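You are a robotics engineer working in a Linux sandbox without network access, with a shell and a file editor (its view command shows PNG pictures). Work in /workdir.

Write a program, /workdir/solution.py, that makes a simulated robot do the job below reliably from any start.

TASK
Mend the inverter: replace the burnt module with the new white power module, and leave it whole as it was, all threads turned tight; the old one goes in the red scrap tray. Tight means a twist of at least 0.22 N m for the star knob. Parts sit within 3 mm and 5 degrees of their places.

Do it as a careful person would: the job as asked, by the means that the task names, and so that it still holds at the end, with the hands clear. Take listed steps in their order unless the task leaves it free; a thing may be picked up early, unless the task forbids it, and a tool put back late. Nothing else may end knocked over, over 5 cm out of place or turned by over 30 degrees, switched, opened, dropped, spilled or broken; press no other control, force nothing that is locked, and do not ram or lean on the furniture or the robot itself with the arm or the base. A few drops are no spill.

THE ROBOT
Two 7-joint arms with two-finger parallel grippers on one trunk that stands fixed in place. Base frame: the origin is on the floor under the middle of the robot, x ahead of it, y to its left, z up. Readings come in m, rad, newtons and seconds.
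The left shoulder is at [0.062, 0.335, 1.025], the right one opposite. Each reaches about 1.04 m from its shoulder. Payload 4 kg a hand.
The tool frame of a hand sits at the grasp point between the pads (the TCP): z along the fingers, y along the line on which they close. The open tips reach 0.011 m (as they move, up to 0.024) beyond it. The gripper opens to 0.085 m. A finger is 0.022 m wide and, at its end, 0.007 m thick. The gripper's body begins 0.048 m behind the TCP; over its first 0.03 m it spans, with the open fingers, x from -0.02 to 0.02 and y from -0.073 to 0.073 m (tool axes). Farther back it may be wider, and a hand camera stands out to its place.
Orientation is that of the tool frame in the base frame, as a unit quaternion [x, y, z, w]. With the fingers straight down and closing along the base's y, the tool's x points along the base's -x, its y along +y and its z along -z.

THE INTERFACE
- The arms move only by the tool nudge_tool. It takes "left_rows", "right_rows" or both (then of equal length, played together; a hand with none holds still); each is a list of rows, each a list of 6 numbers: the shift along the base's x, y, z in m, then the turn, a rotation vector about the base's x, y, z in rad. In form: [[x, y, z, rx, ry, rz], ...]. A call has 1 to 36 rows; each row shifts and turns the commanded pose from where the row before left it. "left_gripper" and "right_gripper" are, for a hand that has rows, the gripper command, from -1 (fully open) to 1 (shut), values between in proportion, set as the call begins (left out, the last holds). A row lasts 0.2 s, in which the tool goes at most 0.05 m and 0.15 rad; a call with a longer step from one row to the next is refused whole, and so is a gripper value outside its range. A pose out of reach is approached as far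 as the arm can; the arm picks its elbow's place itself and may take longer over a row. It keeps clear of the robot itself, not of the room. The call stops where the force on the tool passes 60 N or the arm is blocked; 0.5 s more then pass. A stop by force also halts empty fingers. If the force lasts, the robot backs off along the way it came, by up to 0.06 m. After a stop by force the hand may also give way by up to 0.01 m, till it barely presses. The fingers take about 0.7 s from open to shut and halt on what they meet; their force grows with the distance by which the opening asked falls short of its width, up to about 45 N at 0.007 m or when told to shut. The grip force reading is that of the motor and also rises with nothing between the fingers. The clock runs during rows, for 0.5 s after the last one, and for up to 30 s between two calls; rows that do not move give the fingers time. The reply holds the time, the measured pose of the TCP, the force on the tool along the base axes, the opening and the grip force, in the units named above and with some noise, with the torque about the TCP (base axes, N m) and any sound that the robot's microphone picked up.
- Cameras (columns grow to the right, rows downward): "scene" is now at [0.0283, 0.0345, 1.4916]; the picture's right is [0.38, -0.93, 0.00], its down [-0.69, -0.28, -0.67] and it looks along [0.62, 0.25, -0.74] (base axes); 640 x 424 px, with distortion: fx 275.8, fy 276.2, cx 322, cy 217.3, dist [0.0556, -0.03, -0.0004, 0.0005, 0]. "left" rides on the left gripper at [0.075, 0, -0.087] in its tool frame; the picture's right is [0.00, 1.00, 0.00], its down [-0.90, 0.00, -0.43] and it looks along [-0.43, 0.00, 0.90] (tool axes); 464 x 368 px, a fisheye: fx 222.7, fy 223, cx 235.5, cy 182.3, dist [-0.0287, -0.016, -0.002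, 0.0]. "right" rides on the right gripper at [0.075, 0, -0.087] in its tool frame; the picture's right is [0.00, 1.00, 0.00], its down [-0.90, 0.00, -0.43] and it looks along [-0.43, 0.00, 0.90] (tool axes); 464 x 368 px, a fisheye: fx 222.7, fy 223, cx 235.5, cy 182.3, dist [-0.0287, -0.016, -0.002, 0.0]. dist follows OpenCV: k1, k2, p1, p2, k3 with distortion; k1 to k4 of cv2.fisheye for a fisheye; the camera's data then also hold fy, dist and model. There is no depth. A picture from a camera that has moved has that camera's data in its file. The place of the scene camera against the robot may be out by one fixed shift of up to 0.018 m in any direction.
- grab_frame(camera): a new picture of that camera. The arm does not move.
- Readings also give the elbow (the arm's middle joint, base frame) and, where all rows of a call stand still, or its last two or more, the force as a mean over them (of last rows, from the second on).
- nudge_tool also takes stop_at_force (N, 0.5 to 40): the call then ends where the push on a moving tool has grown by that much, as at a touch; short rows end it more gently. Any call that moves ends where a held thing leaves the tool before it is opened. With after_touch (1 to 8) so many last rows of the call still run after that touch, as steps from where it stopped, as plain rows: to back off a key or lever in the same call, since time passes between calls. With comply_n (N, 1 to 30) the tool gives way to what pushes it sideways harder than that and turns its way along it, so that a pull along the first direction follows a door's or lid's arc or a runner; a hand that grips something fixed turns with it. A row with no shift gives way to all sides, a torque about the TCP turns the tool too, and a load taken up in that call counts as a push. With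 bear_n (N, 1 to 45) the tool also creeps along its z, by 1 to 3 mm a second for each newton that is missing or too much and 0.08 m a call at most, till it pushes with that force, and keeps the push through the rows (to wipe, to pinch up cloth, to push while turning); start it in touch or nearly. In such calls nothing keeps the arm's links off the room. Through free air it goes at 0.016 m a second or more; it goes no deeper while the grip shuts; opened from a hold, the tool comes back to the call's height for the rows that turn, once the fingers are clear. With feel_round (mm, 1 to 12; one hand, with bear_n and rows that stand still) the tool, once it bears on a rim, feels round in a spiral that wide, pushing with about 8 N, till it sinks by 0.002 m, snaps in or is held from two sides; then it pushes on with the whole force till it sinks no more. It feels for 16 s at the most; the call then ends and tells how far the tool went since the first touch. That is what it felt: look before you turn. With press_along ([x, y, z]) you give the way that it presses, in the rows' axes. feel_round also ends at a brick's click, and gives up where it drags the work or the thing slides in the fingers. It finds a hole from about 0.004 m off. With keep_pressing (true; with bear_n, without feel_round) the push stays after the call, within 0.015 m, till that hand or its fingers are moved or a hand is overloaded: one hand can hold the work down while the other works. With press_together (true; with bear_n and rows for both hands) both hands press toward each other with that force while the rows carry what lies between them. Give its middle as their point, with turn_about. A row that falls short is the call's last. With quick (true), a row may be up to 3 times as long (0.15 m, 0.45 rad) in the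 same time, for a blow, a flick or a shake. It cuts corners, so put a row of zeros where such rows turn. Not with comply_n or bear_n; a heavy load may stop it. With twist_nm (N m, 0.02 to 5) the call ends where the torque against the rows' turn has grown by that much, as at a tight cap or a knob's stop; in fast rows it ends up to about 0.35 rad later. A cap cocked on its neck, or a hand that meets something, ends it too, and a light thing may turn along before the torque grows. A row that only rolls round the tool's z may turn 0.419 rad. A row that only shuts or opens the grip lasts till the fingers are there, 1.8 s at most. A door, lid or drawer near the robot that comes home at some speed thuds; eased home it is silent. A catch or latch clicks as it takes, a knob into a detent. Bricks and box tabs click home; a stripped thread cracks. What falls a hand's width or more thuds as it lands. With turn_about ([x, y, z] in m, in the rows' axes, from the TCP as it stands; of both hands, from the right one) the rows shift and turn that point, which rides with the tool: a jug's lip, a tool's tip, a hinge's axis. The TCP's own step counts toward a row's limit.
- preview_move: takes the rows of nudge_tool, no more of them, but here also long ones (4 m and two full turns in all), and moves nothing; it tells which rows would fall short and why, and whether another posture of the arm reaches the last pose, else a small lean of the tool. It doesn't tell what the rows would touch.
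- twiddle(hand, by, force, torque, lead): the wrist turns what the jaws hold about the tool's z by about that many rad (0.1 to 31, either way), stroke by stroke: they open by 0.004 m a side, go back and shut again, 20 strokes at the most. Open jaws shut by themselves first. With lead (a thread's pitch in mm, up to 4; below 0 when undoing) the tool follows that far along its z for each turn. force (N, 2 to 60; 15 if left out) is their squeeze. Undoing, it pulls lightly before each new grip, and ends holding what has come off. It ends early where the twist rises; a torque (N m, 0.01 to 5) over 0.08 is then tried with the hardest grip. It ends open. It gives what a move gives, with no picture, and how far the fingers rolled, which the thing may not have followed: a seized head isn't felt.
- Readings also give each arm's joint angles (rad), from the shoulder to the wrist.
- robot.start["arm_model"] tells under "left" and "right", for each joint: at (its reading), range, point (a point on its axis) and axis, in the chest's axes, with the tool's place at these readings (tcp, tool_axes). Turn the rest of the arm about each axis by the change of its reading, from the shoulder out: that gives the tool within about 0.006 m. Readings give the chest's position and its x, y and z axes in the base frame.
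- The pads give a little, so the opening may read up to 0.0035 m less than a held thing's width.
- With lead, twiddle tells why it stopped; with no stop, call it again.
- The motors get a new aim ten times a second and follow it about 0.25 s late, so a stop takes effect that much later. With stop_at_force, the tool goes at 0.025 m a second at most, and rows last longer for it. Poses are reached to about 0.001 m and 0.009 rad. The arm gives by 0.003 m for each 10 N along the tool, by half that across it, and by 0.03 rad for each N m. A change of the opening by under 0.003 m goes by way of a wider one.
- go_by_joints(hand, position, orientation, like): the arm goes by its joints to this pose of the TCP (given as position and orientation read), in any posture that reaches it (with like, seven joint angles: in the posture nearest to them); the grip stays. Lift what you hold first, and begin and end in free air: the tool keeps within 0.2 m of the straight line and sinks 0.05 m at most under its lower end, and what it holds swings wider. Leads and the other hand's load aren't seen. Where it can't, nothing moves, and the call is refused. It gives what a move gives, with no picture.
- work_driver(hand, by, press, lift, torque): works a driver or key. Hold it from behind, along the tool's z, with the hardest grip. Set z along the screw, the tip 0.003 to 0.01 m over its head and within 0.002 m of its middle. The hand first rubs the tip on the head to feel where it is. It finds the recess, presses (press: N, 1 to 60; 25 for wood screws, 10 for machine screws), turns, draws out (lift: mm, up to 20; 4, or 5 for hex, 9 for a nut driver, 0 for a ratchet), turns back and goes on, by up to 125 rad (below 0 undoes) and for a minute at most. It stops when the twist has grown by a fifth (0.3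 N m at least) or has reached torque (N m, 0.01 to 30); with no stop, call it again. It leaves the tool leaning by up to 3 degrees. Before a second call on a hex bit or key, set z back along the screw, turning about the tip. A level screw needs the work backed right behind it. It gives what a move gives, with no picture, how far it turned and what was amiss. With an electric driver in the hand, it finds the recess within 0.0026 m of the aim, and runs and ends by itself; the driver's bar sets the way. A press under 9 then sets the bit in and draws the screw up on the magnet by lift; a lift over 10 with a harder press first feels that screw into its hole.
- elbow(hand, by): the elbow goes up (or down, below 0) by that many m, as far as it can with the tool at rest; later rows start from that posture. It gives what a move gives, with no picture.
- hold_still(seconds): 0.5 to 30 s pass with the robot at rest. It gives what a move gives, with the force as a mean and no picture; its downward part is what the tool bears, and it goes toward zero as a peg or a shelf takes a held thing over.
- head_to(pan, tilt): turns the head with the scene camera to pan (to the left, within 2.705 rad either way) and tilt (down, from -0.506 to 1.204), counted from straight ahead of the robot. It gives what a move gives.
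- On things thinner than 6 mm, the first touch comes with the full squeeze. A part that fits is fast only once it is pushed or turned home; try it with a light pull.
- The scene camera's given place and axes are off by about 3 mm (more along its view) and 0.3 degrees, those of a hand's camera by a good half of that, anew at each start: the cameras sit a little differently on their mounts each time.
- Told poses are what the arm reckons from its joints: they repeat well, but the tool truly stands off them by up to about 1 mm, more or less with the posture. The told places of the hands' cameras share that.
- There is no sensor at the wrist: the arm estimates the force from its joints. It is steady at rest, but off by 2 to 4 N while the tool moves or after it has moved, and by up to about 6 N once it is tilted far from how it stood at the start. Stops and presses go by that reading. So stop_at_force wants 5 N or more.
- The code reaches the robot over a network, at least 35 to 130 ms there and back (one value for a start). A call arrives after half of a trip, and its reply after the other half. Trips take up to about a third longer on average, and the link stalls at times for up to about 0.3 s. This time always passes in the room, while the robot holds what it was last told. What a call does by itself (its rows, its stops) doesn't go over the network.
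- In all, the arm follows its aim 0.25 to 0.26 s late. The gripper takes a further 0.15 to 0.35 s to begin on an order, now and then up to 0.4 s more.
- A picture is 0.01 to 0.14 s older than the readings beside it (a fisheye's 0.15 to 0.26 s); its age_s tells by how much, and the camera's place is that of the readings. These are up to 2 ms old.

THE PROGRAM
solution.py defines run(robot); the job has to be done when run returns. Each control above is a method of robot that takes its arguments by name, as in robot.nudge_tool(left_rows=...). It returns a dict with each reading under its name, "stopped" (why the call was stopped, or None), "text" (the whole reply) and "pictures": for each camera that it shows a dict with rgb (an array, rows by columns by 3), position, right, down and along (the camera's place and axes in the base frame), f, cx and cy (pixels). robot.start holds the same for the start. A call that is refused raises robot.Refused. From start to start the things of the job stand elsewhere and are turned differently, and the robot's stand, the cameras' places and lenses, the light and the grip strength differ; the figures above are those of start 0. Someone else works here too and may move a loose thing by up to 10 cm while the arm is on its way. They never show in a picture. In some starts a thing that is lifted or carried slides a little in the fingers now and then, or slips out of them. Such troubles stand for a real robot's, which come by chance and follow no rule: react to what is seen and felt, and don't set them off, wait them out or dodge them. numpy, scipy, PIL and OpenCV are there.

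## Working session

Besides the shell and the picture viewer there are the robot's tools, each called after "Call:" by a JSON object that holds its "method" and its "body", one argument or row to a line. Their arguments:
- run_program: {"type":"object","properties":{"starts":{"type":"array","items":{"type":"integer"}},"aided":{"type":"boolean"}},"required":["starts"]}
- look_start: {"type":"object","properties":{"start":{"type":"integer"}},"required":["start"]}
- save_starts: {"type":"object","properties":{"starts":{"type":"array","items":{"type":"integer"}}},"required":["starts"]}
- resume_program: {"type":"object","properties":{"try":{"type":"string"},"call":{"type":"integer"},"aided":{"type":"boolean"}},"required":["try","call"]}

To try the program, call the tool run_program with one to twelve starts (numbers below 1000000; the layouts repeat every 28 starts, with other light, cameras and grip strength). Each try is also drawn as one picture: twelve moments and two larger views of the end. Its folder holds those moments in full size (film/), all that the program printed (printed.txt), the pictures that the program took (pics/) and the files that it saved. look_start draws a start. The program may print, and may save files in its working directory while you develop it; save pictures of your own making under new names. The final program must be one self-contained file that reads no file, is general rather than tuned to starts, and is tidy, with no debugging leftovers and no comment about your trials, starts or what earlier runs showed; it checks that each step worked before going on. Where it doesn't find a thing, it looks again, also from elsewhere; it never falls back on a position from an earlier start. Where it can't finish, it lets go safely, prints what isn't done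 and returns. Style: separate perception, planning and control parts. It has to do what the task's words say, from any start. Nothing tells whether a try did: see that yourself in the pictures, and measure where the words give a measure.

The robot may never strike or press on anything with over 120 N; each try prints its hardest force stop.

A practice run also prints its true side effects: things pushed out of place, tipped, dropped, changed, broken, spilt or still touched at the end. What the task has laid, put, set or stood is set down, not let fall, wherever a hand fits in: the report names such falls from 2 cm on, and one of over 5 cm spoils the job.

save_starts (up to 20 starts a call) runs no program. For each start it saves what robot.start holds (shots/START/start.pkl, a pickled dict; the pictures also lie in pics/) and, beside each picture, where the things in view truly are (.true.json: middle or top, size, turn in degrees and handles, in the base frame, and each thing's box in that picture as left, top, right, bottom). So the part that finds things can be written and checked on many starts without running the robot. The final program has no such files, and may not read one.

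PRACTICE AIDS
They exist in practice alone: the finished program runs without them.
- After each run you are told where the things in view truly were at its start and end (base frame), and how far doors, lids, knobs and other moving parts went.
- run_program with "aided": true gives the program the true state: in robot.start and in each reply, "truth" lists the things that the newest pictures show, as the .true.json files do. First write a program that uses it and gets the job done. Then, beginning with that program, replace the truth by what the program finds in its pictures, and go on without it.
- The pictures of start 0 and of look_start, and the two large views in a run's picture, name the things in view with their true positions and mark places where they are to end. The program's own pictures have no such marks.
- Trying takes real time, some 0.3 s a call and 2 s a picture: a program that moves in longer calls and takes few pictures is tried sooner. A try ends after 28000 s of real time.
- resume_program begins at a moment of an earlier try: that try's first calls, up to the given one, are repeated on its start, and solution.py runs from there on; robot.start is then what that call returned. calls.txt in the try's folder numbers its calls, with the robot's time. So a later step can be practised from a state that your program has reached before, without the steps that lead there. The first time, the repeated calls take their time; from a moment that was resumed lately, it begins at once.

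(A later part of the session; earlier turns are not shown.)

Call:
{"method": "run_program", "body": {
  "starts": [1,2,3,5,7,9,11,23],
  "aided": true
}}

```text
start 1: the program ran to its end; ended at 43 s after 39 calls; force stops 0; side effects: hb module1 is still touched; picture: runs/014_start1/film.png
truly, at the start (base frame, m): white power module middle [0.665, 0.371, 0.795], turned -90.0 degrees; white power module middle [0.524, 0.215, 0.752], turned 118.0 degrees; blue clamp bar middle [0.665, 0.335, 0.81], turned -90.0 degrees; orange finger guard middle [0.665, 0.335, 0.816], turned -90.0 degrees; burnt module middle [0.665, 0.299, 0.795], turned -90.0 degrees; red scrap tray top [0.634, 0.144, 0.744], turned -99.0 degrees; red scrap tray middle [0.634, 0.144, 0.751], turned -99.0 degrees; grey caddy middle [0.651, -0.025, 0.753], turned -90.0 degrees
truly, at the end (base frame, m): white power module middle [0.665, 0.371, 0.795], turned -90.0 degrees; white power module middle [0.559, 0.485, 0.773], turned 90.0 degrees; blue clamp bar middle [0.665, 0.335, 0.81], turned -90.0 degrees; star knob middle [0.665, 0.335, 0.826], turned -90.0 degrees; orange finger guard middle [0.664, 0.564, 0.772], turned -90.0 degrees; burnt module middle [0.665, 0.299, 0.795], turned -90.0 degrees; red scrap tray top [0.634, 0.144, 0.744], turned -99.0 degrees; finned heat sink middle [0.665, 0.335, 0.783], turned -90.0 degrees; leaflet middle [0.896, 0.364, 0.873], turned -73.0 degrees; red scrap tray middle [0.634, 0.144, 0.751], turned -99.0 degrees
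.01, -0.24, 0.13] w 0.0455 gf 32.8 stop None pics []
INHAND g2 [-0.1  0.2 21.8] -90.0 0 [0.664, 0.565, 0.893] 0.0455 None
 t 23.8 p [0.6647, 0.5647, 0.8102] rv [  0.   0. -90.] F [1.8, -0.6, -1.6] T [0.21, 0.22, 0.13] w 0.0455 gf 33.6 stop None pics []
INHAND g3 [-0.7 -0.7 23.2] -90.0 0 [0.664, 0.564, 0.787] 0.0455 None
 t 25.8 p [0.6646, 0.5648, 0.7952] rv [  0.1  -0.1 -90. ] F [1.2, 0.2, -0.1] T [0.15, 0.16, 0.21] w 0.0455 gf 33.0 stop stopped in row 7 (left hand): the force on the tool changed by as much as was asked; the commanded pose now lies on the row's line, as far along as the tool got pics []
 t 27.0 p [0.6645, 0.5648, 0.7952] rv [  0.1  -0.1 -90. ] F [0.9, 0.2, -0.5] T [0.13, 0.04, 0.05] w 0.0847 gf 0.0 stop None pics []
 t 28.1 p [0.6649, 0.5652, 0.8703] rv [  0.1  -0.1 -90. ] F [0.4, 0.0, -0.7] T [0.17, -0.1, 0.12] w 0.0847 gf 0.0 stop None pics []
 t 30.3 p [0.6646, 0.3348, 0.8799] rv [  0.1  -0.1 -90. ] F [0.1, -0.1, 0.0] T [0.27, -0.14, 0.31] w 0.0847 gf 0.0 stop None pics []
 t 32.1 p [0.5234, 0.2155, 0.8799] rv [ -0.4   0.  -61.8] F [0.5, -0.5, -0.9] T [0.35, -0.33, 0.26] w 0.0708 gf 0.0 stop None pics []
{'name': 'white power module', 'centre': [0.524, 0.215, 0.752], 'size': [0.028, 0.05, 0.025], 'yaw': 118.0, 'tilt': 0, 'foot_top_z': [0.74, 0.765]} {'name': 'white power module', 'centre': [0.524, 0.215, 0.752], 'size': [0.028, 0.05, 0.025], 'yaw': 118.0, 'tilt': 0, 'foot_top_z': [0.74, 0.765]}
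 t 33.3 p [0.5234, 0.2156, 0.82] rv [ -0.1   0.  -61.8] F [1.3, 0.1, 0.1] T [0.21, 0.13, 0.19] w 0.0708 gf 0.1 stop None pics []
 t 35.9 p [0.5234, 0.2152, 0.7692] rv [ -0.1   0.  -61.8] F [1.0, 0.2, 0.5] T [0.08, 0.05, 0.45] w 0.0708 gf 0.0 stop None pics []
 t 37.8 p [0.5234, 0.2153, 0.7694] rv [ -0.1   0.  -61.8] F [1.0, -0.2, 0.4] T [0.14, 0.08, 0.36] w 0.0499 gf 34.0 stop None pics []
INHAND m2 [-0.5  0.4 17.4] 118.0 0 [0.524, 0.215, 0.752] 0.0499 None
 t 39.2 p [0.5234, 0.2153, 0.8803] rv [ -0.1   0.  -61.8] F [0.9, -1.7, -1.7] T [0.38, 0.09, 0.34] w 0.0499 gf 34.1 stop None pics []
INHAND m3 [-1.4 -0.1 17.3] 118.0 0 [0.524, 0.214, 0.863] 0.0499 None
 t 41.4 p [0.559, 0.4856, 0.8798] rv [  0.   0. -90.] F [0.3, -0.3, -0.4] T [0.09, -0.08, 0.23] w 0.0499 gf 33.8 stop None pics []
INHAND m4 [-0.6  0.  16.8] 90.0 0 [0.559, 0.485, 0.863] 0.0499 None
 t 42.7 p [0.5591, 0.4857, 0.7898] rv [  0.   0. -90.] F [1.6, 0.2, 0.7] T [-0.04, 0.05, 0.25] w 0.0499 gf 33.9 stop None pics []
INHAND m5 [-0.7 -0.1 16.8] 90.0 0 [0.559, 0.485, 0.773] 0.0499 None

start 2: the program ran to its end; ended at 30 s after 26 calls; force stops 0; side effects: none; picture: runs/014_start2/film.png
truly, at the start (base frame, m): white power module middle [0.665, 0.321, 0.795], turned -90.0 degrees; white power module middle [0.769, 0.239, 0.752], turned -58.0 degrees; blue clamp bar middle [0.665, 0.285, 0.81], turned -90.0 degrees; orange finger guard middle [0.665, 0.285, 0.816], turned -90.0 degrees; burnt module middle [0.665, 0.249, 0.795], turned -90.0 degrees; red scrap tray top [0.72, 0.107, 0.744], turned -90.0 degrees; finned heat sink middle [0.665, 0.285, 0.783], turned -90.0 degrees
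truly, at the end (base frame, m): white power module middle [0.665, 0.321, 0.795], turned -90.0 degrees; white power module middle [0.769, 0.239, 0.752], turned -58.0 degrees; blue clamp bar middle [0.665, 0.285, 0.81], turned -90.0 degrees; star knob middle [0.665, 0.285, 0.826], turned -90.0 degrees; orange finger guard middle [0.665, 0.514, 0.772], turned -90.0 degrees; burnt module middle [0.665, 0.249, 0.795], turned -90.0 degrees; red scrap tray top [0.72, 0.107, 0.744], turned -90.0 degrees; finned heat sink middle [0.665, 0.285, 0.783], turned -90.0 degrees; red scrap tray middle [0.72, 0.107, 0.751], turned -90.0 degrees; leaflet middle [0.941, 0.274, 0.873], turned -82.0 degrees; grey caddy middle [0.651, -0.075, 0.753], turned -90.0 degrees; yellow cloth middle [0.868, -0.053, 0.761], its own corners [[0.853, -0.034, 0.741], [0.877, -0.15, 0.742], [0.818, -0.024, 0.768], [0.836, 0.039, 0.741]], 20% lying open
 t 4.6 p [0.6653, 0.2841, 0.9699] rv [0.  0.1 0. ] F [-0.6, 0.4, -0.5] T [-0.09, -0.09, -0.16] w 0.0851 gf 0.1 stop None pics []
 t 7.8 p [0.665, 0.2848, 0.9703] rv [ -0.1   0.  -89.9] F [0.2, -0.1, 1.8] T [-0.19, 0.14, -0.12] w 0.0851 gf 0.0 stop None pics []
 t 10.8 p [0.6647, 0.2847, 0.9703] rv [   0.    -0.4 -178.1] F [1.8, -0.5, 1.4] T [0.08, 0.32, 0.01] w 0.0851 gf 0.1 stop None pics []
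 t 13.8 p [0.665, 0.2851, 0.8898] rv [ -0.3   0.1 -89.9] F [1.6, -1.1, 0.5] T [0.07, 0.35, -0.06] w 0.0851 gf 0.1 stop None pics []
 t 15.1 p [0.6653, 0.2851, 0.8384] rv [ -0.3   0.1 -90. ] F [0.9, 0.9, 2.6] T [-0.09, 0.21, -0.04] w 0.0851 gf 0.0 stop None pics []
 t 17.1 p [0.6647, 0.285, 0.8379] rv [ -0.3   0.1 -90. ] F [1.6, 0.4, 2.1] T [0.0, 0.35, -0.09] w 0.0455 gf 31.8 stop None pics []
INHAND g0 [ 0.   0.4 21.9] -90.0 0 [0.665, 0.285, 0.816] 0.0455 None
 t 18.5 p [0.6648, 0.2848, 0.8535] rv [ -0.1   0.  -90.2] F [0.2, -0.8, -1.0] T [0.17, 0.04, 0.0] w 0.0455 gf 31.6 stop None pics []
 t 19.7 p [0.6651, 0.2848, 0.9156] rv [ -0.3   0.1 -90. ] F [0.8, 0.3, 0.5] T [-0.12, 0.18, -0.08] w 0.0455 gf 31.5 stop None pics []
INHAND g1 [ 0.2 -0.  22.6] -90.0 0 [0.665, 0.285, 0.893] 0.0455 None
 t 21.7 p [0.6649, 0.5145, 0.915] rv [  0.3   0.3 -90. ] F [0.5, 0.4, 1.4] T [-0.11, 0.06, 0.04] w 0.0455 gf 31.8 stop None pics []
INHAND g2 [-0.6  0.1 22. ] -90.0 0 [0.665, 0.514, 0.893] 0.0455 None
 t 23.1 p [0.6654, 0.5143, 0.8094] rv [  0.1   0.1 -90. ] F [0.9, -0.4, 0.0] T [-0.09, 0.2, 0.04] w 0.0455 gf 32.2 stop None pics []
INHAND g3 [-0.4 -0.4 22.4] -90.0 0 [0.665, 0.514, 0.787] 0.0455 None
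 t 25.1 p [0.6656, 0.5146, 0.795] rv [  0.   0. -90.] F [0.7, -0.1, 3.3] T [-0.07, 0.16, -0.08] w 0.0455 gf 31.7 stop stopped in row 7 (left hand): the force on the tool changed by as much as was asked; the commanded pose now lies on the row's line, as far along as the tool got pics []
 t 26.4 p [0.6656, 0.5146, 0.7949] rv [  0.   0. -90.] F [0.4, 0.2, 3.3] T [0.01, 0.12, -0.06] w 0.0847 gf 0.1 stop None pics []
 t 27.6 p [0.6646, 0.5153, 0.8709] rv [  0.1  -0.1 -90. ] F [-0.6, -0.5, -1.3] T [0.02, -0.07, -0.02] w 0.0847 gf 0.1 stop None pics []
 t 29.8 p [0.6642, 0.2846, 0.8798] rv [  0.   0. -90.] F [0.6, -0.5, 1.6] T [0.04, 0.21, -0.11] w 0.0847 gf 0.1 stop None pics []

start 3: the program ran to its end; ended at 45 s after 39 calls; force stops 0; side effects: hb module1 is still touched; picture: runs/014_start3/film.png
truly, at the start (base frame, m): white power module middle [0.665, 0.321, 0.795], turned -90.0 degrees; white power module middle [0.542, 0.077, 0.752], turned -28.0 degrees; blue clamp bar middle [0.665, 0.285, 0.81], turned -90.0 degrees; orange finger guard middle [0.665, 0.285, 0.816], turned -90.0 degrees; burnt module middle [0.665, 0.249, 0.795], turned -90.0 degrees; red scrap tray top [0.695, 0.121, 0.744], turned -84.0 degrees; finned heat sink middle [0.665, 0.285, 0.783], turned -90.0 degrees; grey caddy middle [0.651, -0.075, 0.753], turned -90.0 degrees
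truly, at the end (base frame, m): white power module middle [0.669, 0.321, 0.795], turned -101.0 degrees; white power module middle [0.55, 0.266, 0.773], turned -60.0 degrees; blue clamp bar middle [0.663, 0.286, 0.81], turned -101.0 degrees; star knob middle [0.663, 0.286, 0.826], turned -101.0 degrees; orange finger guard middle [0.661, 0.512, 0.772], turned -126.0 degrees; burnt module middle [0.656, 0.25, 0.795], turned -101.0 degrees; red scrap tray top [0.695, 0.121, 0.744], turned -84.0 degrees; finned heat sink middle [0.663, 0.286, 0.783], turned -101.0 degrees; red scrap tray middle [0.695, 0.121, 0.751], turned -84.0 degrees; leaflet middle [0.895, 0.365, 0.873], turned -97.0 degrees; grey caddy middle [0.651, -0.075, 0.753], turned -90.0 degrees
T [0.08, 0.15, -0.02] w 0.0461 gf 30.4 stop None pics []
INHAND g2 [ 4.  -0.2 27.7] -126.0 0 [0.66, 0.512, 0.887] 0.0461 None
 t 22.2 p [0.6622, 0.5145, 0.8093] rv [ 0.4 -0.2 53.7] F [0.4, -0.7, -1.5] T [-0.1, 0.08, -0.02] w 0.0461 gf 30.6 stop None pics []
INHAND g3 [ 3.5  0.2 28.3] -126.0 0 [0.66, 0.512, 0.781] 0.0461 None
 t 23.8 p [0.6625, 0.5145, 0.8006] rv [ 0.2 -0.2 53.7] F [0.1, -0.2, 2.2] T [-0.08, -0.16, 0.02] w 0.0461 gf 29.9 stop stopped in row 4 (left hand): the force on the tool changed by as much as was asked; the commanded pose now lies on the row's line, as far along as the tool got pics []
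 t 25.4 p [0.6624, 0.5145, 0.8006] rv [ 0.2 -0.2 53.7] F [-0.4, 0.2, 2.1] T [-0.18, -0.15, 0.0] w 0.0848 gf 0.1 stop None pics []
 t 26.7 p [0.6649, 0.5152, 0.8702] rv [ 0.2 -0.2 53.7] F [-1.4, 0.0, 0.0] T [-0.04, -0.15, -0.06] w 0.0848 gf 0.1 stop None pics []
 t 29.0 p [0.6649, 0.2855, 0.8804] rv [ 0.4 -0.2 53.6] F [-0.5, -1.1, -2.0] T [-0.01, -0.04, -0.05] w 0.0848 gf 0.1 stop None pics []
 t 32.1 p [0.541, 0.0777, 0.8807] rv [  0.2   0.  -28.2] F [-0.4, 0.6, 0.2] T [-0.15, -0.04, -0.04] w 0.07 gf 0.1 stop None pics []
{'name': 'white power module', 'centre': [0.542, 0.077, 0.752], 'size': [0.028, 0.05, 0.025], 'yaw': -28.0, 'tilt': 0, 'foot_top_z': [0.74, 0.765]} {'name': 'white power module', 'centre': [0.542, 0.077, 0.752], 'size': [0.028, 0.05, 0.025], 'yaw': -28.0, 'tilt': 0, 'foot_top_z': [0.74, 0.765]}
 t 33.5 p [0.5415, 0.0776, 0.8205] rv [  0.2   0.1 -28. ] F [-0.1, -0.7, 0.1] T [-0.04, -0.06, 0.18] w 0.07 gf 0.1 stop None pics []
 t 36.3 p [0.5411, 0.0772, 0.7689] rv [  0.1   0.1 -28. ] F [0.5, -0.6, 1.2] T [-0.09, 0.12, 0.17] w 0.07 gf 0.1 stop None pics []
 t 38.2 p [0.5411, 0.0773, 0.7692] rv [  0.1   0.1 -28. ] F [0.4, -0.8, 1.1] T [-0.09, 0.08, 0.12] w 0.05 gf 30.9 stop None pics []
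INHAND m2 [-1.   0.1 17.2] -28.0 0 [0.542, 0.077, 0.752] 0.05 None
 t 39.8 p [0.5412, 0.0773, 0.8803] rv [  0.2   0.1 -28.1] F [0.3, 0.0, -1.7] T [-0.12, 0.15, -0.01] w 0.05 gf 31.1 stop None pics []
INHAND m3 [-0.9  0.1 16.3] -28.0 0 [0.542, 0.077, 0.864] 0.05 None
 t 42.4 p [0.5501, 0.2677, 0.8799] rv [  0.1  -0.1 -60.7] F [1.0, -0.5, -0.8] T [-0.06, 0.28, 0.2] w 0.05 gf 30.6 stop None pics []
INHAND m4 [-0.5 -0.5 16.9] -60.0 0 [0.55, 0.267, 0.863] 0.05 None
 t 44.7 p [0.5496, 0.2669, 0.7896] rv [  0.1  -0.1 -60.7] F [-1.0, 0.1, -0.8] T [-0.26, 0.01, -0.04] w 0.05 gf 31.0 stop None pics []
INHAND m5 [-1.  -0.1 16.6] -60.0 0 [0.55, 0.266, 0.773] 0.05 None

start 5: the program ran to its end; ended at 46 s after 39 calls; force stops 0; side effects: hb module1 is still touched; picture: runs/014_start5/film.png
truly, at the start (base frame, m): white power module middle [0.665, 0.471, 0.795], turned -90.0 degrees; white power module middle [0.552, 0.345, 0.752], turned -61.0 degrees; blue clamp bar middle [0.665, 0.435, 0.81], turned -90.0 degrees; orange finger guard middle [0.665, 0.435, 0.816], turned -90.0 degrees; burnt module middle [0.665, 0.399, 0.795], turned -90.0 degrees; red scrap tray top [0.72, 0.257, 0.744], turned -90.0 degrees; finned heat sink middle [0.665, 0.435, 0.783], turned -90.0 degrees; grey caddy middle [0.651, 0.075, 0.753], turned -90.0 degrees
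truly, at the end (base frame, m): white power module middle [0.665, 0.471, 0.795], turned -90.0 degrees; white power module middle [0.558, 0.584, 0.773], turned -90.0 degrees; blue clamp bar middle [0.665, 0.435, 0.81], turned -90.0 degrees; star knob middle [0.665, 0.435, 0.826], turned -90.0 degrees; orange finger guard middle [0.666, 0.664, 0.772], turned -90.0 degrees; burnt module middle [0.665, 0.399, 0.795], turned -90.0 degrees; red scrap tray top [0.72, 0.257, 0.744], turned -90.0 degrees; finned heat sink middle [0.665, 0.435, 0.783], turned -90.0 degrees; leaflet middle [0.895, 0.426, 0.873], turned -89.0 degrees; red scrap tray middle [0.72, 0.257, 0.751], turned -90.0 degrees
456 gf 37.2 stop None pics []
INHAND g2 [ 0.1  1.4 22.3] -90.0 0 [0.667, 0.664, 0.894] 0.0456 None
 t 25.2 p [0.6653, 0.6641, 0.8104] rv [ -0.1   0.  -90.1] F [1.4, -1.4, 0.5] T [0.25, 0.31, 0.03] w 0.0456 gf 37.1 stop None pics []
INHAND g3 [-0.1  0.7 22.4] -90.0 0 [0.666, 0.664, 0.788] 0.0456 None
 t 27.3 p [0.6662, 0.6643, 0.795] rv [ -0.1  -0.1 -90.1] F [2.0, -1.1, 2.8] T [0.14, 0.45, 0.07] w 0.0456 gf 37.6 stop stopped in row 7 (left hand): the force on the tool changed by as much as was asked; the commanded pose now lies on the row's line, as far along as the tool got pics []
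 t 29.4 p [0.6646, 0.6646, 0.7949] rv [ -0.1  -0.1 -90.1] F [1.8, -1.2, 1.7] T [0.25, 0.26, -0.03] w 0.0849 gf 0.1 stop None pics []
 t 30.6 p [0.6639, 0.6652, 0.8701] rv [ -0.1   0.  -90.1] F [-0.2, 1.6, -1.4] T [-0.06, -0.04, -0.09] w 0.0849 gf 0.1 stop None pics []
 t 32.8 p [0.6641, 0.4357, 0.8797] rv [ -0.1   0.  -90.1] F [-1.9, -1.3, 0.4] T [0.16, -0.23, -0.08] w 0.0849 gf 0.0 stop None pics []
 t 34.5 p [0.5507, 0.3463, 0.8796] rv [  0.    0.  -60.8] F [-0.8, -0.3, -0.7] T [0.09, -0.2, -0.19] w 0.0708 gf 0.0 stop None pics []
{'name': 'white power module', 'centre': [0.552, 0.345, 0.752], 'size': [0.028, 0.05, 0.025], 'yaw': -61.0, 'tilt': 0, 'foot_top_z': [0.74, 0.765]} {'name': 'white power module', 'centre': [0.552, 0.345, 0.752], 'size': [0.028, 0.05, 0.025], 'yaw': -61.0, 'tilt': 0, 'foot_top_z': [0.74, 0.765]}
 t 35.7 p [0.5509, 0.346, 0.8196] rv [  0.    0.1 -60.9] F [0.8, 0.7, -0.3] T [-0.07, 0.04, 0.07] w 0.0708 gf 0.1 stop None pics []
 t 38.4 p [0.5514, 0.346, 0.7682] rv [  0.    0.1 -60.9] F [0.5, 0.6, 0.4] T [-0.04, -0.06, 0.04] w 0.0708 gf 0.0 stop None pics []
 t 40.3 p [0.5512, 0.3458, 0.7689] rv [ -0.1   0.2 -60.9] F [-0.4, 0.3, 1.0] T [0.05, -0.15, -0.02] w 0.0501 gf 38.0 stop None pics []
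INHAND m2 [-0.6 -0.5 15.9] -61.0 0 [0.551, 0.345, 0.753] 0.0501 None
 t 41.8 p [0.5508, 0.3459, 0.8797] rv [ -0.1   0.2 -60.9] F [0.4, -0.9, 1.0] T [0.02, 0.05, -0.1] w 0.0501 gf 37.7 stop None pics []
INHAND m3 [-0.9 -0.2 16.7] -61.0 0 [0.551, 0.345, 0.863] 0.0501 None
 t 44.0 p [0.5588, 0.5861, 0.88] rv [  0.1   0.  -89.8] F [-1.2, -0.9, 0.9] T [0.08, -0.19, -0.05] w 0.0501 gf 37.5 stop None pics []
INHAND m4 [-2.1  0.2 16. ] -90.0 0 [0.559, 0.584, 0.864] 0.0501 None
 t 45.5 p [0.5584, 0.5857, 0.7894] rv [  0.1   0.  -89.7] F [0.8, -0.5, -1.3] T [0.09, 0.08, 0.06] w 0.0501 gf 37.8 stop None pics []
INHAND m5 [-1.7 -0.4 16.4] -90.0 0 [0.558, 0.584, 0.773] 0.0501 None

start 7: the program ran to its end; ended at 45 s after 39 calls; force stops 0; side effects: hb module1 is still touched; picture: runs/014_start7/film.png
truly, at the start (base frame, m): white power module middle [0.665, 0.371, 0.795], turned -90.0 degrees; white power module middle [0.603, 0.205, 0.752], turned -170.0 degrees; blue clamp bar middle [0.665, 0.335, 0.81], turned -90.0 degrees; orange finger guard middle [0.665, 0.335, 0.816], turned -90.0 degrees; burnt module middle [0.665, 0.299, 0.795], turned -90.0 degrees; red scrap tray top [0.72, 0.157, 0.744], turned -90.0 degrees; finned heat sink middle [0.665, 0.335, 0.783], turned -90.0 degrees
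truly, at the end (base frame, m): white power module middle [0.665, 0.371, 0.795], turned -90.0 degrees; white power module middle [0.559, 0.488, 0.774], turned -90.0 degrees; blue clamp bar middle [0.665, 0.335, 0.81], turned -90.0 degrees; star knob middle [0.665, 0.335, 0.826], turned -90.0 degrees; orange finger guard middle [0.664, 0.564, 0.772], turned -90.0 degrees; burnt module middle [0.665, 0.299, 0.795], turned -90.0 degrees; red scrap tray top [0.72, 0.157, 0.744], turned -90.0 degrees; finned heat sink middle [0.665, 0.335, 0.783], turned -90.0 degrees; red scrap tray middle [0.72, 0.157, 0.751], turned -90.0 degrees; leaflet middle [0.915, 0.326, 0.873], turned -94.0 degrees
 None pics []
INHAND g2 [-1.4 -0.7 21.9] -90.0 0 [0.664, 0.564, 0.893] 0.0455 None
 t 23.6 p [0.6648, 0.5646, 0.8092] rv [  0.4  -0.3 -90. ] F [0.2, 1.3, -0.9] T [-0.12, 0.15, 0.01] w 0.0455 gf 29.5 stop None pics []
INHAND g3 [-0.6 -1.  22.2] -90.0 0 [0.664, 0.564, 0.787] 0.0455 None
 t 25.6 p [0.6649, 0.5649, 0.7951] rv [  0.3  -0.1 -90. ] F [-0.6, 1.0, -0.9] T [0.15, 0.22, 0.02] w 0.0455 gf 29.8 stop stopped in row 7 (left hand): the force on the tool changed by as much as was asked; the commanded pose now lies on the row's line, as far along as the tool got pics []
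 t 27.0 p [0.6649, 0.5649, 0.7952] rv [  0.4  -0.3 -90. ] F [-0.1, 2.0, -0.4] T [0.03, 0.29, -0.05] w 0.0848 gf 0.1 stop None pics []
 t 28.1 p [0.6644, 0.5658, 0.8701] rv [  0.3  -0.3 -90. ] F [-0.1, 1.9, -0.4] T [-0.12, 0.2, -0.07] w 0.0848 gf 0.1 stop None pics []
 t 30.3 p [0.6648, 0.3354, 0.8795] rv [  0.   -0.3 -90. ] F [-0.2, 0.0, 0.1] T [0.08, 0.07, -0.11] w 0.0848 gf 0.0 stop None pics []
 t 33.2 p [0.6022, 0.2049, 0.8799] rv [   0.3    0.3 -170.1] F [-0.2, 1.2, 0.1] T [0.17, 0.15, -0.06] w 0.0709 gf 0.2 stop None pics []
{'name': 'white power module', 'centre': [0.603, 0.205, 0.752], 'size': [0.028, 0.05, 0.025], 'yaw': -170.0, 'tilt': 0, 'foot_top_z': [0.74, 0.765]} {'name': 'white power module', 'centre': [0.603, 0.205, 0.752], 'size': [0.028, 0.05, 0.025], 'yaw': -170.0, 'tilt': 0, 'foot_top_z': [0.74, 0.765]}
 t 34.4 p [0.6026, 0.2055, 0.8199] rv [  -0.2    0.3 -170. ] F [-0.3, 0.1, 0.4] T [0.16, 0.1, -0.11] w 0.0709 gf 0.0 stop None pics []
 t 37.1 p [0.6025, 0.2052, 0.7684] rv [  -0.2    0.3 -170. ] F [0.2, 1.1, 0.1] T [-0.01, 0.14, 0.03] w 0.0709 gf 0.0 stop None pics []
 t 39.0 p [0.6022, 0.2052, 0.7685] rv [  -0.2    0.5 -170. ] F [0.0, 0.6, 0.6] T [0.02, 0.08, -0.03] w 0.0502 gf 30.3 stop None pics []
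INHAND m2 [ 1.  -0.5 16.5] -170.0 0 [0.603, 0.206, 0.752] 0.0502 None
 t 40.4 p [0.6029, 0.2054, 0.8807] rv [  -0.2    0.5 -170. ] F [0.0, 1.0, 0.0] T [-0.05, 0.29, 0.01] w 0.0502 gf 29.7 stop None pics []
INHAND m3 [ 1.2 -0.3 15.7] -170.0 0 [0.604, 0.206, 0.865] 0.0502 None
 t 43.3 p [0.5593, 0.4862, 0.8789] rv [ -0.1   0.1 -90. ] F [0.0, 0.7, -0.6] T [-0.01, 0.05, 0.16] w 0.0502 gf 29.8 stop None pics []
INHAND m4 [ 1.8 -0.3 15.9] -90.0 0 [0.559, 0.488, 0.863] 0.0502 None
 t 44.7 p [0.5595, 0.486, 0.7894] rv [ -0.1   0.1 -90. ] F [-0.8, 0.6, -0.6] T [0.18, -0.04, -0.15] w 0.0502 gf 29.7 stop None pics []
INHAND m5 [ 2.  -0.5 15.4] -90.0 0 [0.559, 0.488, 0.774] 0.0502 None

start 9: the program ran to its end; ended at 50 s after 39 calls; force stops 0; side effects: hb module1 is still touched; picture: runs/014_start9/film.png
truly, at the start (base frame, m): white power module middle [0.665, 0.471, 0.795], turned -90.0 degrees; white power module middle [0.627, 0.254, 0.752], turned 18.0 degrees; blue clamp bar middle [0.665, 0.435, 0.81], turned -90.0 degrees; orange finger guard middle [0.665, 0.435, 0.816], turned -90.0 degrees; burnt module middle [0.665, 0.399, 0.795], turned -90.0 degrees; red scrap tray top [0.72, 0.257, 0.744], turned -90.0 degrees; finned heat sink middle [0.665, 0.435, 0.783], turned -90.0 degrees
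truly, at the end (base frame, m): white power module middle [0.665, 0.471, 0.795], turned -90.0 degrees; white power module middle [0.56, 0.585, 0.773], turned 90.0 degrees; blue clamp bar middle [0.665, 0.435, 0.81], turned -90.0 degrees; star knob middle [0.665, 0.435, 0.826], turned -90.0 degrees; orange finger guard middle [0.665, 0.665, 0.772], turned -90.0 degrees; burnt module middle [0.665, 0.399, 0.795], turned -90.0 degrees; red scrap tray top [0.72, 0.257, 0.744], turned -90.0 degrees; finned heat sink middle [0.665, 0.435, 0.783], turned -90.0 degrees; red scrap tray middle [0.72, 0.257, 0.751], turned -90.0 degrees; leaflet middle [0.954, 0.425, 0.873], turned -82.0 degrees
w 0.0455 gf 40.4 stop None pics []
INHAND g2 [-0.4  0.5 22.2] -90.0 0 [0.666, 0.664, 0.893] 0.0455 None
 t 26.5 p [0.665, 0.6656, 0.8106] rv [ -0.1  -0.3 -90.2] F [1.1, -0.4, -0.1] T [0.09, 0.25, -0.13] w 0.0455 gf 40.9 stop None pics []
INHAND g3 [-0.5 -0.  21.6] -90.0 0 [0.665, 0.665, 0.789] 0.0455 None
 t 28.7 p [0.6653, 0.6656, 0.7947] rv [ -0.1  -0.3 -90.2] F [0.7, -2.4, 2.0] T [0.63, 0.11, -0.04] w 0.0455 gf 39.9 stop stopped in row 7 (left hand): the force on the tool changed by as much as was asked; the commanded pose now lies on the row's line, as far along as the tool got pics []
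 t 30.3 p [0.6652, 0.6655, 0.7947] rv [ -0.1  -0.3 -90.2] F [1.5, -2.5, 0.9] T [0.44, 0.16, -0.03] w 0.0848 gf 0.0 stop None pics []
 t 32.3 p [0.6645, 0.6647, 0.8681] rv [ -0.1  -0.3 -90.2] F [1.6, 0.5, 1.3] T [0.02, 0.18, 0.0] w 0.0848 gf 0.1 stop None pics []
 t 34.6 p [0.665, 0.4349, 0.8791] rv [ -0.1  -0.3 -90.2] F [1.0, 0.0, -0.8] T [0.12, 0.12, -0.01] w 0.0848 gf 0.1 stop None pics []
 t 37.4 p [0.6267, 0.2539, 0.8787] rv [   0.5    0.3 -161.8] F [0.5, 0.7, 1.4] T [-0.03, 0.1, 0.04] w 0.0709 gf 0.0 stop None pics []
{'name': 'white power module', 'centre': [0.627, 0.254, 0.752], 'size': [0.028, 0.05, 0.025], 'yaw': 18.0, 'tilt': 0, 'foot_top_z': [0.74, 0.765]} {'name': 'white power module', 'centre': [0.627, 0.254, 0.752], 'size': [0.028, 0.05, 0.025], 'yaw': 18.0, 'tilt': 0, 'foot_top_z': [0.74, 0.765]}
 t 38.9 p [0.6266, 0.2539, 0.8187] rv [   0.5    0.3 -161.7] F [1.5, -1.0, 0.5] T [0.18, 0.2, -0.05] w 0.0709 gf 0.1 stop None pics []
 t 42.4 p [0.6269, 0.2539, 0.7682] rv [   0.5    0.3 -161.7] F [0.8, -1.7, 0.9] T [0.27, 0.06, 0.01] w 0.0709 gf 0.0 stop None pics []
 t 44.4 p [0.6269, 0.2539, 0.7683] rv [   0.5    0.3 -161.7] F [0.8, -1.8, 1.1] T [0.32, 0.05, 0.07] w 0.0502 gf 40.5 stop None pics []
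INHAND m2 [ 0.  -0.  16.3] 18.0 0 [0.627, 0.254, 0.752] 0.0502 None
 t 45.9 p [0.6263, 0.254, 0.8798] rv [   0.5    0.3 -161.7] F [0.7, -0.1, -0.6] T [-0.01, 0.16, 0.14] w 0.0502 gf 40.4 stop None pics []
INHAND m3 [ 0.6  0.3 15.8] 18.0 0 [0.627, 0.254, 0.864] 0.0502 None
 t 48.6 p [0.5601, 0.5857, 0.8794] rv [  0.    0.1 -89.8] F [0.2, -1.1, 0.1] T [0.22, 0.04, -0.09] w 0.0502 gf 40.0 stop None pics []
INHAND m4 [ 0.3 -0.1 15.4] 90.0 0 [0.56, 0.586, 0.864] 0.0502 None
 t 50.2 p [0.5599, 0.585, 0.7891] rv [ -0.1   0.1 -89.8] F [1.6, -0.9, -0.3] T [0.26, 0.15, 0.11] w 0.0502 gf 40.6 stop None pics []
INHAND m5 [-0.   0.1 16.1] 90.0 0 [0.56, 0.585, 0.773] 0.0502 None

start 11: the program ran to its end; ended at 42 s after 39 calls; force stops 0; side effects: none; picture: runs/014_start11/film.png
truly, at the start (base frame, m): white power module middle [0.665, 0.371, 0.795], turned -90.0 degrees; white power module middle [0.561, 0.311, 0.752], turned -99.0 degrees; blue clamp bar middle [0.665, 0.335, 0.81], turned -90.0 degrees; orange finger guard middle [0.665, 0.335, 0.816], turned -90.0 degrees; burnt module middle [0.665, 0.299, 0.795], turned -90.0 degrees; red scrap tray top [0.676, 0.147, 0.744], turned -105.0 degrees; finned heat sink middle [0.665, 0.335, 0.783], turned -90.0 degrees; grey caddy middle [0.651, -0.025, 0.753], turned -90.0 degrees
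truly, at the end (base frame, m): white power module middle [0.665, 0.371, 0.795], turned -90.0 degrees; white power module middle [0.562, 0.311, 0.752], turned -99.0 degrees; blue clamp bar middle [0.665, 0.335, 0.81], turned -90.0 degrees; star knob middle [0.665, 0.335, 0.826], turned -90.0 degrees; orange finger guard middle [0.665, 0.564, 0.772], turned -90.0 degrees; burnt module middle [0.665, 0.299, 0.795], turned -90.0 degrees; red scrap tray top [0.676, 0.147, 0.744], turned -105.0 degrees; finned heat sink middle [0.665, 0.335, 0.783], turned -90.0 degrees; red scrap tray middle [0.676, 0.147, 0.751], turned -105.0 degrees; leaflet middle [0.934, 0.384, 0.873], turned -77.0 degrees
 w 0.0455 gf 37.3 stop None pics []
INHAND g3 [-0.7  0.6 21.9] -90.0 0 [0.665, 0.564, 0.788] 0.0455 None
 t 25.4 p [0.6654, 0.5659, 0.7949] rv [  0.   -0.1 -90. ] F [0.5, 1.8, -0.6] T [-0.19, 0.22, -0.03] w 0.0455 gf 38.1 stop stopped in row 7 (left hand): the force on the tool changed by as much as was asked; the commanded pose now lies on the row's line, as far along as the tool got pics []
 t 26.7 p [0.6647, 0.5649, 0.7947] rv [  0.   -0.1 -90. ] F [0.0, 2.0, -1.0] T [-0.13, 0.05, 0.03] w 0.0848 gf 0.2 stop None pics []
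 t 27.9 p [0.6649, 0.5646, 0.8701] rv [  0.1  -0.3 -89.9] F [0.0, 1.2, 0.1] T [-0.14, 0.04, -0.19] w 0.0848 gf 0.0 stop None pics []
 t 30.0 p [0.6642, 0.3343, 0.8801] rv [  0.   -0.1 -90. ] F [-1.1, 0.9, -0.7] T [-0.19, -0.09, -0.17] w 0.0848 gf 0.0 stop None pics []
 t 31.4 p [0.5596, 0.3104, 0.8798] rv [  0.3   0.3 -99.2] F [-0.5, 2.7, -2.0] T [-0.13, -0.01, -0.14] w 0.0707 gf 0.1 stop None pics []
{'name': 'white power module', 'centre': [0.561, 0.311, 0.752], 'size': [0.028, 0.05, 0.025], 'yaw': -99.0, 'tilt': 0, 'foot_top_z': [0.74, 0.765]} {'name': 'white power module', 'centre': [0.561, 0.311, 0.752], 'size': [0.028, 0.05, 0.025], 'yaw': -99.0, 'tilt': 0, 'foot_top_z': [0.74, 0.765]}
 t 32.6 p [0.5605, 0.3102, 0.8194] rv [  0.1   0.4 -99.1] F [-0.6, 0.4, 1.1] T [0.0, 0.14, -0.09] w 0.0707 gf 0.1 stop None pics []
 t 35.2 p [0.5601, 0.3109, 0.7687] rv [  0.1   0.4 -99.1] F [-1.0, 1.2, -0.8] T [0.08, 0.02, 0.09] w 0.0707 gf 0.1 stop None pics []
 t 37.1 p [0.5599, 0.3108, 0.7691] rv [  0.1   0.4 -99.1] F [-0.8, 0.3, -1.8] T [0.2, 0.05, 0.09] w 0.0499 gf 38.0 stop None pics []
INHAND m2 [ 0.1  0.1 17.1] -99.0 0 [0.56, 0.311, 0.752] 0.0499 None
 t 39.2 p [0.5602, 0.31, 0.8803] rv [  0.1   0.3 -99.2] F [-1.4, 0.7, -0.1] T [0.14, -0.08, -0.08] w 0.0 gf 30.7 stop stopped in row 4 (left hand): the held thing left the tool; the commanded pose is now the measured one pics []
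INHAND m3 [  0.7   1.8 128.3] -99.0 0 [0.562, 0.311, 0.752] 0.0 stopped in row 4 (left hand): the held thing left the tool; the commanded pose is now the measured one
 t 41.0 p [0.5599, 0.4853, 0.8801] rv [  0.1   0.  -90.3] F [-1.1, 0.8, -0.8] T [-0.04, -0.12, -0.11] w 0.0 gf 31.3 stop None pics []
INHAND m4 [-113.8  105.6   85.1] -90.0 0 [0.665, 0.371, 0.795] 0.0 None
 t 42.4 p [0.5597, 0.4852, 0.7894] rv [  0.1   0.1 -89.8] F [-0.6, 1.3, -0.4] T [-0.06, 0.0, 0.0] w 0.0 gf 31.3 stop None pics []
INHAND m5 [-114.5  105.    -5.9] -90.0 0 [0.665, 0.371, 0.795] 0.0 None

start 23: the program ran to its end; ended at 33 s after 26 calls; force stops 0; side effects: none; picture: runs/014_start23/film.png
truly, at the start (base frame, m): white power module middle [0.665, 0.371, 0.795], turned -90.0 degrees; white power module middle [0.767, 0.366, 0.752], turned 154.0 degrees; blue clamp bar middle [0.665, 0.335, 0.81], turned -90.0 degrees; orange finger guard middle [0.665, 0.335, 0.816], turned -90.0 degrees; burnt module middle [0.665, 0.299, 0.795], turned -90.0 degrees; red scrap tray top [0.72, 0.157, 0.744], turned -90.0 degrees; finned heat sink middle [0.665, 0.335, 0.783], turned -90.0 degrees; grey caddy middle [0.651, -0.025, 0.753], turned -90.0 degrees
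truly, at the end (base frame, m): white power module middle [0.665, 0.371, 0.795], turned -90.0 degrees; white power module middle [0.767, 0.366, 0.752], turned 154.0 degrees; blue clamp bar middle [0.665, 0.335, 0.81], turned -90.0 degrees; star knob middle [0.665, 0.335, 0.826], turned -90.0 degrees; orange finger guard middle [0.665, 0.565, 0.772], turned -90.0 degrees; burnt module middle [0.665, 0.299, 0.795], turned -90.0 degrees; red scrap tray top [0.72, 0.157, 0.744], turned -90.0 degrees; finned heat sink middle [0.665, 0.335, 0.783], turned -90.0 degrees; red scrap tray middle [0.72, 0.157, 0.751], turned -90.0 degrees; leaflet middle [0.909, 0.36, 0.873], turned -90.0 degrees; grey caddy middle [0.651, -0.025, 0.753], turned -90.0 degrees; yellow cloth middle [0.868, -0.003, 0.761], its own corners [[0.853, 0.016, 0.741], [0.877, -0.101, 0.742], [0.818, 0.025, 0.768], [0.836, 0.089, 0.741]], 20% lying open
 t 5.1 p [0.6647, 0.3352, 0.969] rv [ 0.   0.  -0.1] F [-0.1, 0.2, -1.7] T [-0.16, 0.12, 0.05] w 0.0852 gf 0.1 stop None pics []
 t 8.3 p [0.6651, 0.3349, 0.9701] rv [ -0.1   0.1 -90.2] F [1.6, -0.3, -2.8] T [0.04, 0.29, -0.17] w 0.0852 gf 0.1 stop None pics []
 t 11.3 p [0.6645, 0.335, 0.9692] rv [  -0.4    0.4 -178.1] F [1.6, -0.5, -0.9] T [0.12, 0.15, 0.12] w 0.0852 gf 0.1 stop None pics []
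 t 14.4 p [0.6646, 0.3352, 0.8896] rv [ -0.3   0.  -90.2] F [1.7, 0.4, -1.7] T [-0.04, -0.02, 0.1] w 0.0852 gf 0.1 stop None pics []
 t 15.6 p [0.6647, 0.3353, 0.8373] rv [ -0.3   0.  -90.2] F [-0.4, 0.1, -1.8] T [0.16, -0.08, 0.21] w 0.0852 gf 0.0 stop None pics []
 t 17.4 p [0.6653, 0.3355, 0.8374] rv [ -0.3  -0.1 -90.2] F [2.4, 0.1, -2.0] T [0.12, -0.06, 0.08] w 0.0456 gf 36.5 stop None pics []
INHAND g0 [-0.4 -0.3 21.4] -90.0 0 [0.665, 0.335, 0.816] 0.0456 None
 t 18.9 p [0.6643, 0.335, 0.8527] rv [ -0.3  -0.1 -90.2] F [-0.1, -0.9, -2.7] T [0.1, -0.16, 0.22] w 0.0456 gf 35.9 stop None pics []
 t 20.0 p [0.6645, 0.3356, 0.9141] rv [ -0.3  -0.1 -90.2] F [0.9, -0.6, -1.4] T [0.2, -0.08, 0.14] w 0.0456 gf 36.5 stop None pics []
INHAND g1 [-0.5 -0.5 22.1] -90.0 0 [0.664, 0.335, 0.892] 0.0456 None
 t 22.8 p [0.6652, 0.565, 0.9152] rv [  0.3  -0.1 -90.2] F [-0.7, 0.4, -2.9] T [0.02, 0.0, 0.15] w 0.0456 gf 36.5 stop None pics []
INHAND g2 [-1.  -0.3 22.2] -90.0 0 [0.665, 0.564, 0.893] 0.0456 None
 t 25.0 p [0.6645, 0.5655, 0.8102] rv [  0.1   0.  -90.2] F [0.2, 0.5, -2.4] T [0.01, 0.03, -0.02] w 0.0456 gf 36.0 stop None pics []
INHAND g3 [-0.5 -0.5 22.2] -90.0 0 [0.664, 0.565, 0.788] 0.0456 None
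 t 27.2 p [0.6646, 0.5656, 0.7945] rv [  0.1  -0.1 -90.2] F [1.4, -0.1, -2.2] T [0.22, 0.22, 0.15] w 0.0456 gf 36.3 stop stopped in row 7 (left hand): the force on the tool changed by as much as was asked; the commanded pose now lies on the row's line, as far along as the tool got pics []
 t 28.5 p [0.6646, 0.5656, 0.7944] rv [  0.1  -0.1 -90.2] F [1.9, -0.1, -3.1] T [0.09, 0.22, 0.06] w 0.0848 gf 0.0 stop None pics []
 t 30.4 p [0.6652, 0.5645, 0.8684] rv [  0.1  -0.1 -90.2] F [0.4, -0.8, -1.8] T [-0.07, 0.12, 0.02] w 0.0848 gf 0.0 stop None pics []
 t 32.6 p [0.6647, 0.3346, 0.8791] rv [  0.1  -0.1 -90.2] F [0.4, -0.8, -1.7] T [0.08, 0.05, 0.07] w 0.0848 gf 0.0 stop None pics []
```

```bash
cd /workdir; for d in runs/01[4-9]* runs/02*; do echo $d $(stat -c '%y' $d/solution.py $d/printed.txt | cut -c12-19); grep INHAND $d/printed.txt | cut -c7-170; done
```

```text
runs/014_start1 17:44:11 17:45:45
 g0 [ 0.1 -0.2 22.4] -90.0 0 [0.665, 0.335, 0.816] 0.0455 None
 g1 [-0.2 -0.3 22.4] -90.0 0 [0.664, 0.335, 0.893] 0.0455 None
 g2 [-0.1  0.2 21.8] -90.0 0 [0.664, 0.565, 0.893] 0.0455 None
 g3 [-0.7 -0.7 23.2] -90.0 0 [0.664, 0.564, 0.787] 0.0455 None
 m2 [-0.5  0.4 17.4] 118.0 0 [0.524, 0.215, 0.752] 0.0499 None
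 m3 [-1.4 -0.1 17.3] 118.0 0 [0.524, 0.214, 0.863] 0.0499 None
 m4 [-0.6  0.  16.8] 90.0 0 [0.559, 0.485, 0.863] 0.0499 None
 m5 [-0.7 -0.1 16.8] 90.0 0 [0.559, 0.485, 0.773] 0.0499 None
runs/014_start11 17:44:44 17:46:16
 g0 [-0.3 -0.  21.9] -90.0 0 [0.665, 0.335, 0.816] 0.0455 None
 g1 [-0.9  0.2 22.6] -90.0 0 [0.665, 0.335, 0.892] 0.0455 None
 g2 [-0.3  0.2 22.6] -90.0 0 [0.665, 0.565, 0.892] 0.0455 None
 g3 [-0.7  0.6 21.9] -90.0 0 [0.665, 0.564, 0.788] 0.0455 None
 m2 [ 0.1  0.1 17.1] -99.0 0 [0.56, 0.311, 0.752] 0.0499 None
 m3 [  0.7   1.8 128.3] -99.0 0 [0.562, 0.311, 0.752] 0.0 stopped in row 4 (left hand): the held thing left the tool; the commanded pose is now the measured one
 m4 [-113.8  105.6   85.1] -90.0 0 [0.665, 0.371, 0.795] 0.0 None
 m5 [-114.5  105.    -5.9] -90.0 0 [0.665, 0.371, 0.795] 0.0 None
runs/014_start2 17:44:44 17:45:46
 g0 [ 0.   0.4 21.9] -90.0 0 [0.665, 0.285, 0.816] 0.0455 None
 g1 [ 0.2 -0.  22.6] -90.0 0 [0.665, 0.285, 0.893] 0.0455 None
 g2 [-0.6  0.1 22. ] -90.0 0 [0.665, 0.514, 0.893] 0.0455 None
 g3 [-0.4 -0.4 22.4] -90.0 0 [0.665, 0.514, 0.787] 0.0455 None
runs/014_start23 17:44:12 17:45:22
 g0 [-0.4 -0.3 21.4] -90.0 0 [0.665, 0.335, 0.816] 0.0456 None
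 g1 [-0.5 -0.5 22.1] -90.0 0 [0.664, 0.335, 0.892] 0.0456 None
 g2 [-1.  -0.3 22.2] -90.0 0 [0.665, 0.564, 0.893] 0.0456 None
 g3 [-0.5 -0.5 22.2] -90.0 0 [0.664, 0.565, 0.788] 0.0456 None
runs/014_start3 17:44:12 17:45:54
 g0 [-0.4  0.4 25. ] -96.0 0 [0.663, 0.285, 0.816] 0.0652 None
 g1 [ 3.3 -0.6 27.6] -126.0 0 [0.66, 0.282, 0.887] 0.0461 None
 g2 [ 4.  -0.2 27.7] -126.0 0 [0.66, 0.512, 0.887] 0.0461 None
 g3 [ 3.5  0.2 28.3] -126.0 0 [0.66, 0.512, 0.781] 0.0461 None
 m2 [-1.   0.1 17.2] -28.0 0 [0.542, 0.077, 0.752] 0.05 None
 m3 [-0.9  0.1 16.3] -28.0 0 [0.542, 0.077, 0.864] 0.05 None
 m4 [-0.5 -0.5 16.9] -60.0 0 [0.55, 0.267, 0.863] 0.05 None
 m5 [-1.  -0.1 16.6] -60.0 0 [0.55, 0.266, 0.773] 0.05 None
runs/014_start5 17:44:44 17:46:22
 g0 [ 0.4 -0.5 22. ] -90.0 0 [0.665, 0.435, 0.816] 0.0456 None
 g1 [-0.   0.4 22.2] -90.0 0 [0.665, 0.435, 0.893] 0.0456 None
 g2 [ 0.1  1.4 22.3] -90.0 0 [0.667, 0.664, 0.894] 0.0456 None
 g3 [-0.1  0.7 22.4] -90.0 0 [0.666, 0.664, 0.788] 0.0456 None
 m2 [-0.6 -0.5 15.9] -61.0 0 [0.551, 0.345, 0.753] 0.0501 None
 m3 [-0.9 -0.2 16.7] -61.0 0 [0.551, 0.345, 0.863] 0.0501 None
 m4 [-2.1  0.2 16. ] -90.0 0 [0.559, 0.584, 0.864] 0.0501 None
 m5 [-1.7 -0.4 16.4] -90.0 0 [0.558, 0.584, 0.773] 0.0501 None
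runs/014_start7 17:44:13 17:45:56
 g0 [-0.3 -1.  21.9] -90.0 0 [0.665, 0.335, 0.816] 0.0455 None
 g1 [-0.6 -1.  22.4] -90.0 0 [0.664, 0.335, 0.892] 0.0455 None
 g2 [-1.4 -0.7 21.9] -90.0 0 [0.664, 0.564, 0.893] 0.0455 None
 g3 [-0.6 -1.  22.2] -90.0 0 [0.664, 0.564, 0.787] 0.0455 None
 m2 [ 1.  -0.5 16.5] -170.0 0 [0.603, 0.206, 0.752] 0.0502 None
 m3 [ 1.2 -0.3 15.7] -170.0 0 [0.604, 0.206, 0.865] 0.0502 None
 m4 [ 1.8 -0.3 15.9] -90.0 0 [0.559, 0.488, 0.863] 0.0502 None
 m5 [ 2.  -0.5 15.4] -90.0 0 [0.559, 0.488, 0.774] 0.0502 None
runs/014_start9 17:44:44 17:46:30
 g0 [-0.4 -0.4 21.6] -90.0 0 [0.665, 0.435, 0.816] 0.0455 None
 g1 [-0.6  0.2 21.7] -90.0 0 [0.664, 0.435, 0.893] 0.0455 None
 g2 [-0.4  0.5 22.2] -90.0 0 [0.666, 0.664, 0.893] 0.0455 None
 g3 [-0.5 -0.  21.6] -90.0 0 [0.665, 0.665, 0.789] 0.0455 None
 m2 [ 0.  -0.  16.3] 18.0 0 [0.627, 0.254, 0.752] 0.0502 None
 m3 [ 0.6  0.3 15.8] 18.0 0 [0.627, 0.254, 0.864] 0.0502 None
 m4 [ 0.3 -0.1 15.4] 90.0 0 [0.56, 0.586, 0.864] 0.0502 None
 m5 [-0.   0.1 16.1] 90.0 0 [0.56, 0.585, 0.773] 0.0502 None
runs/02*stat: cannot statx 'runs/02*/solution.py': No such file or directory
stat: cannot statx 'runs/02*/printed.txt': No such file or directory
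grep: runs/02*/printed.txt: No such file or directory
```

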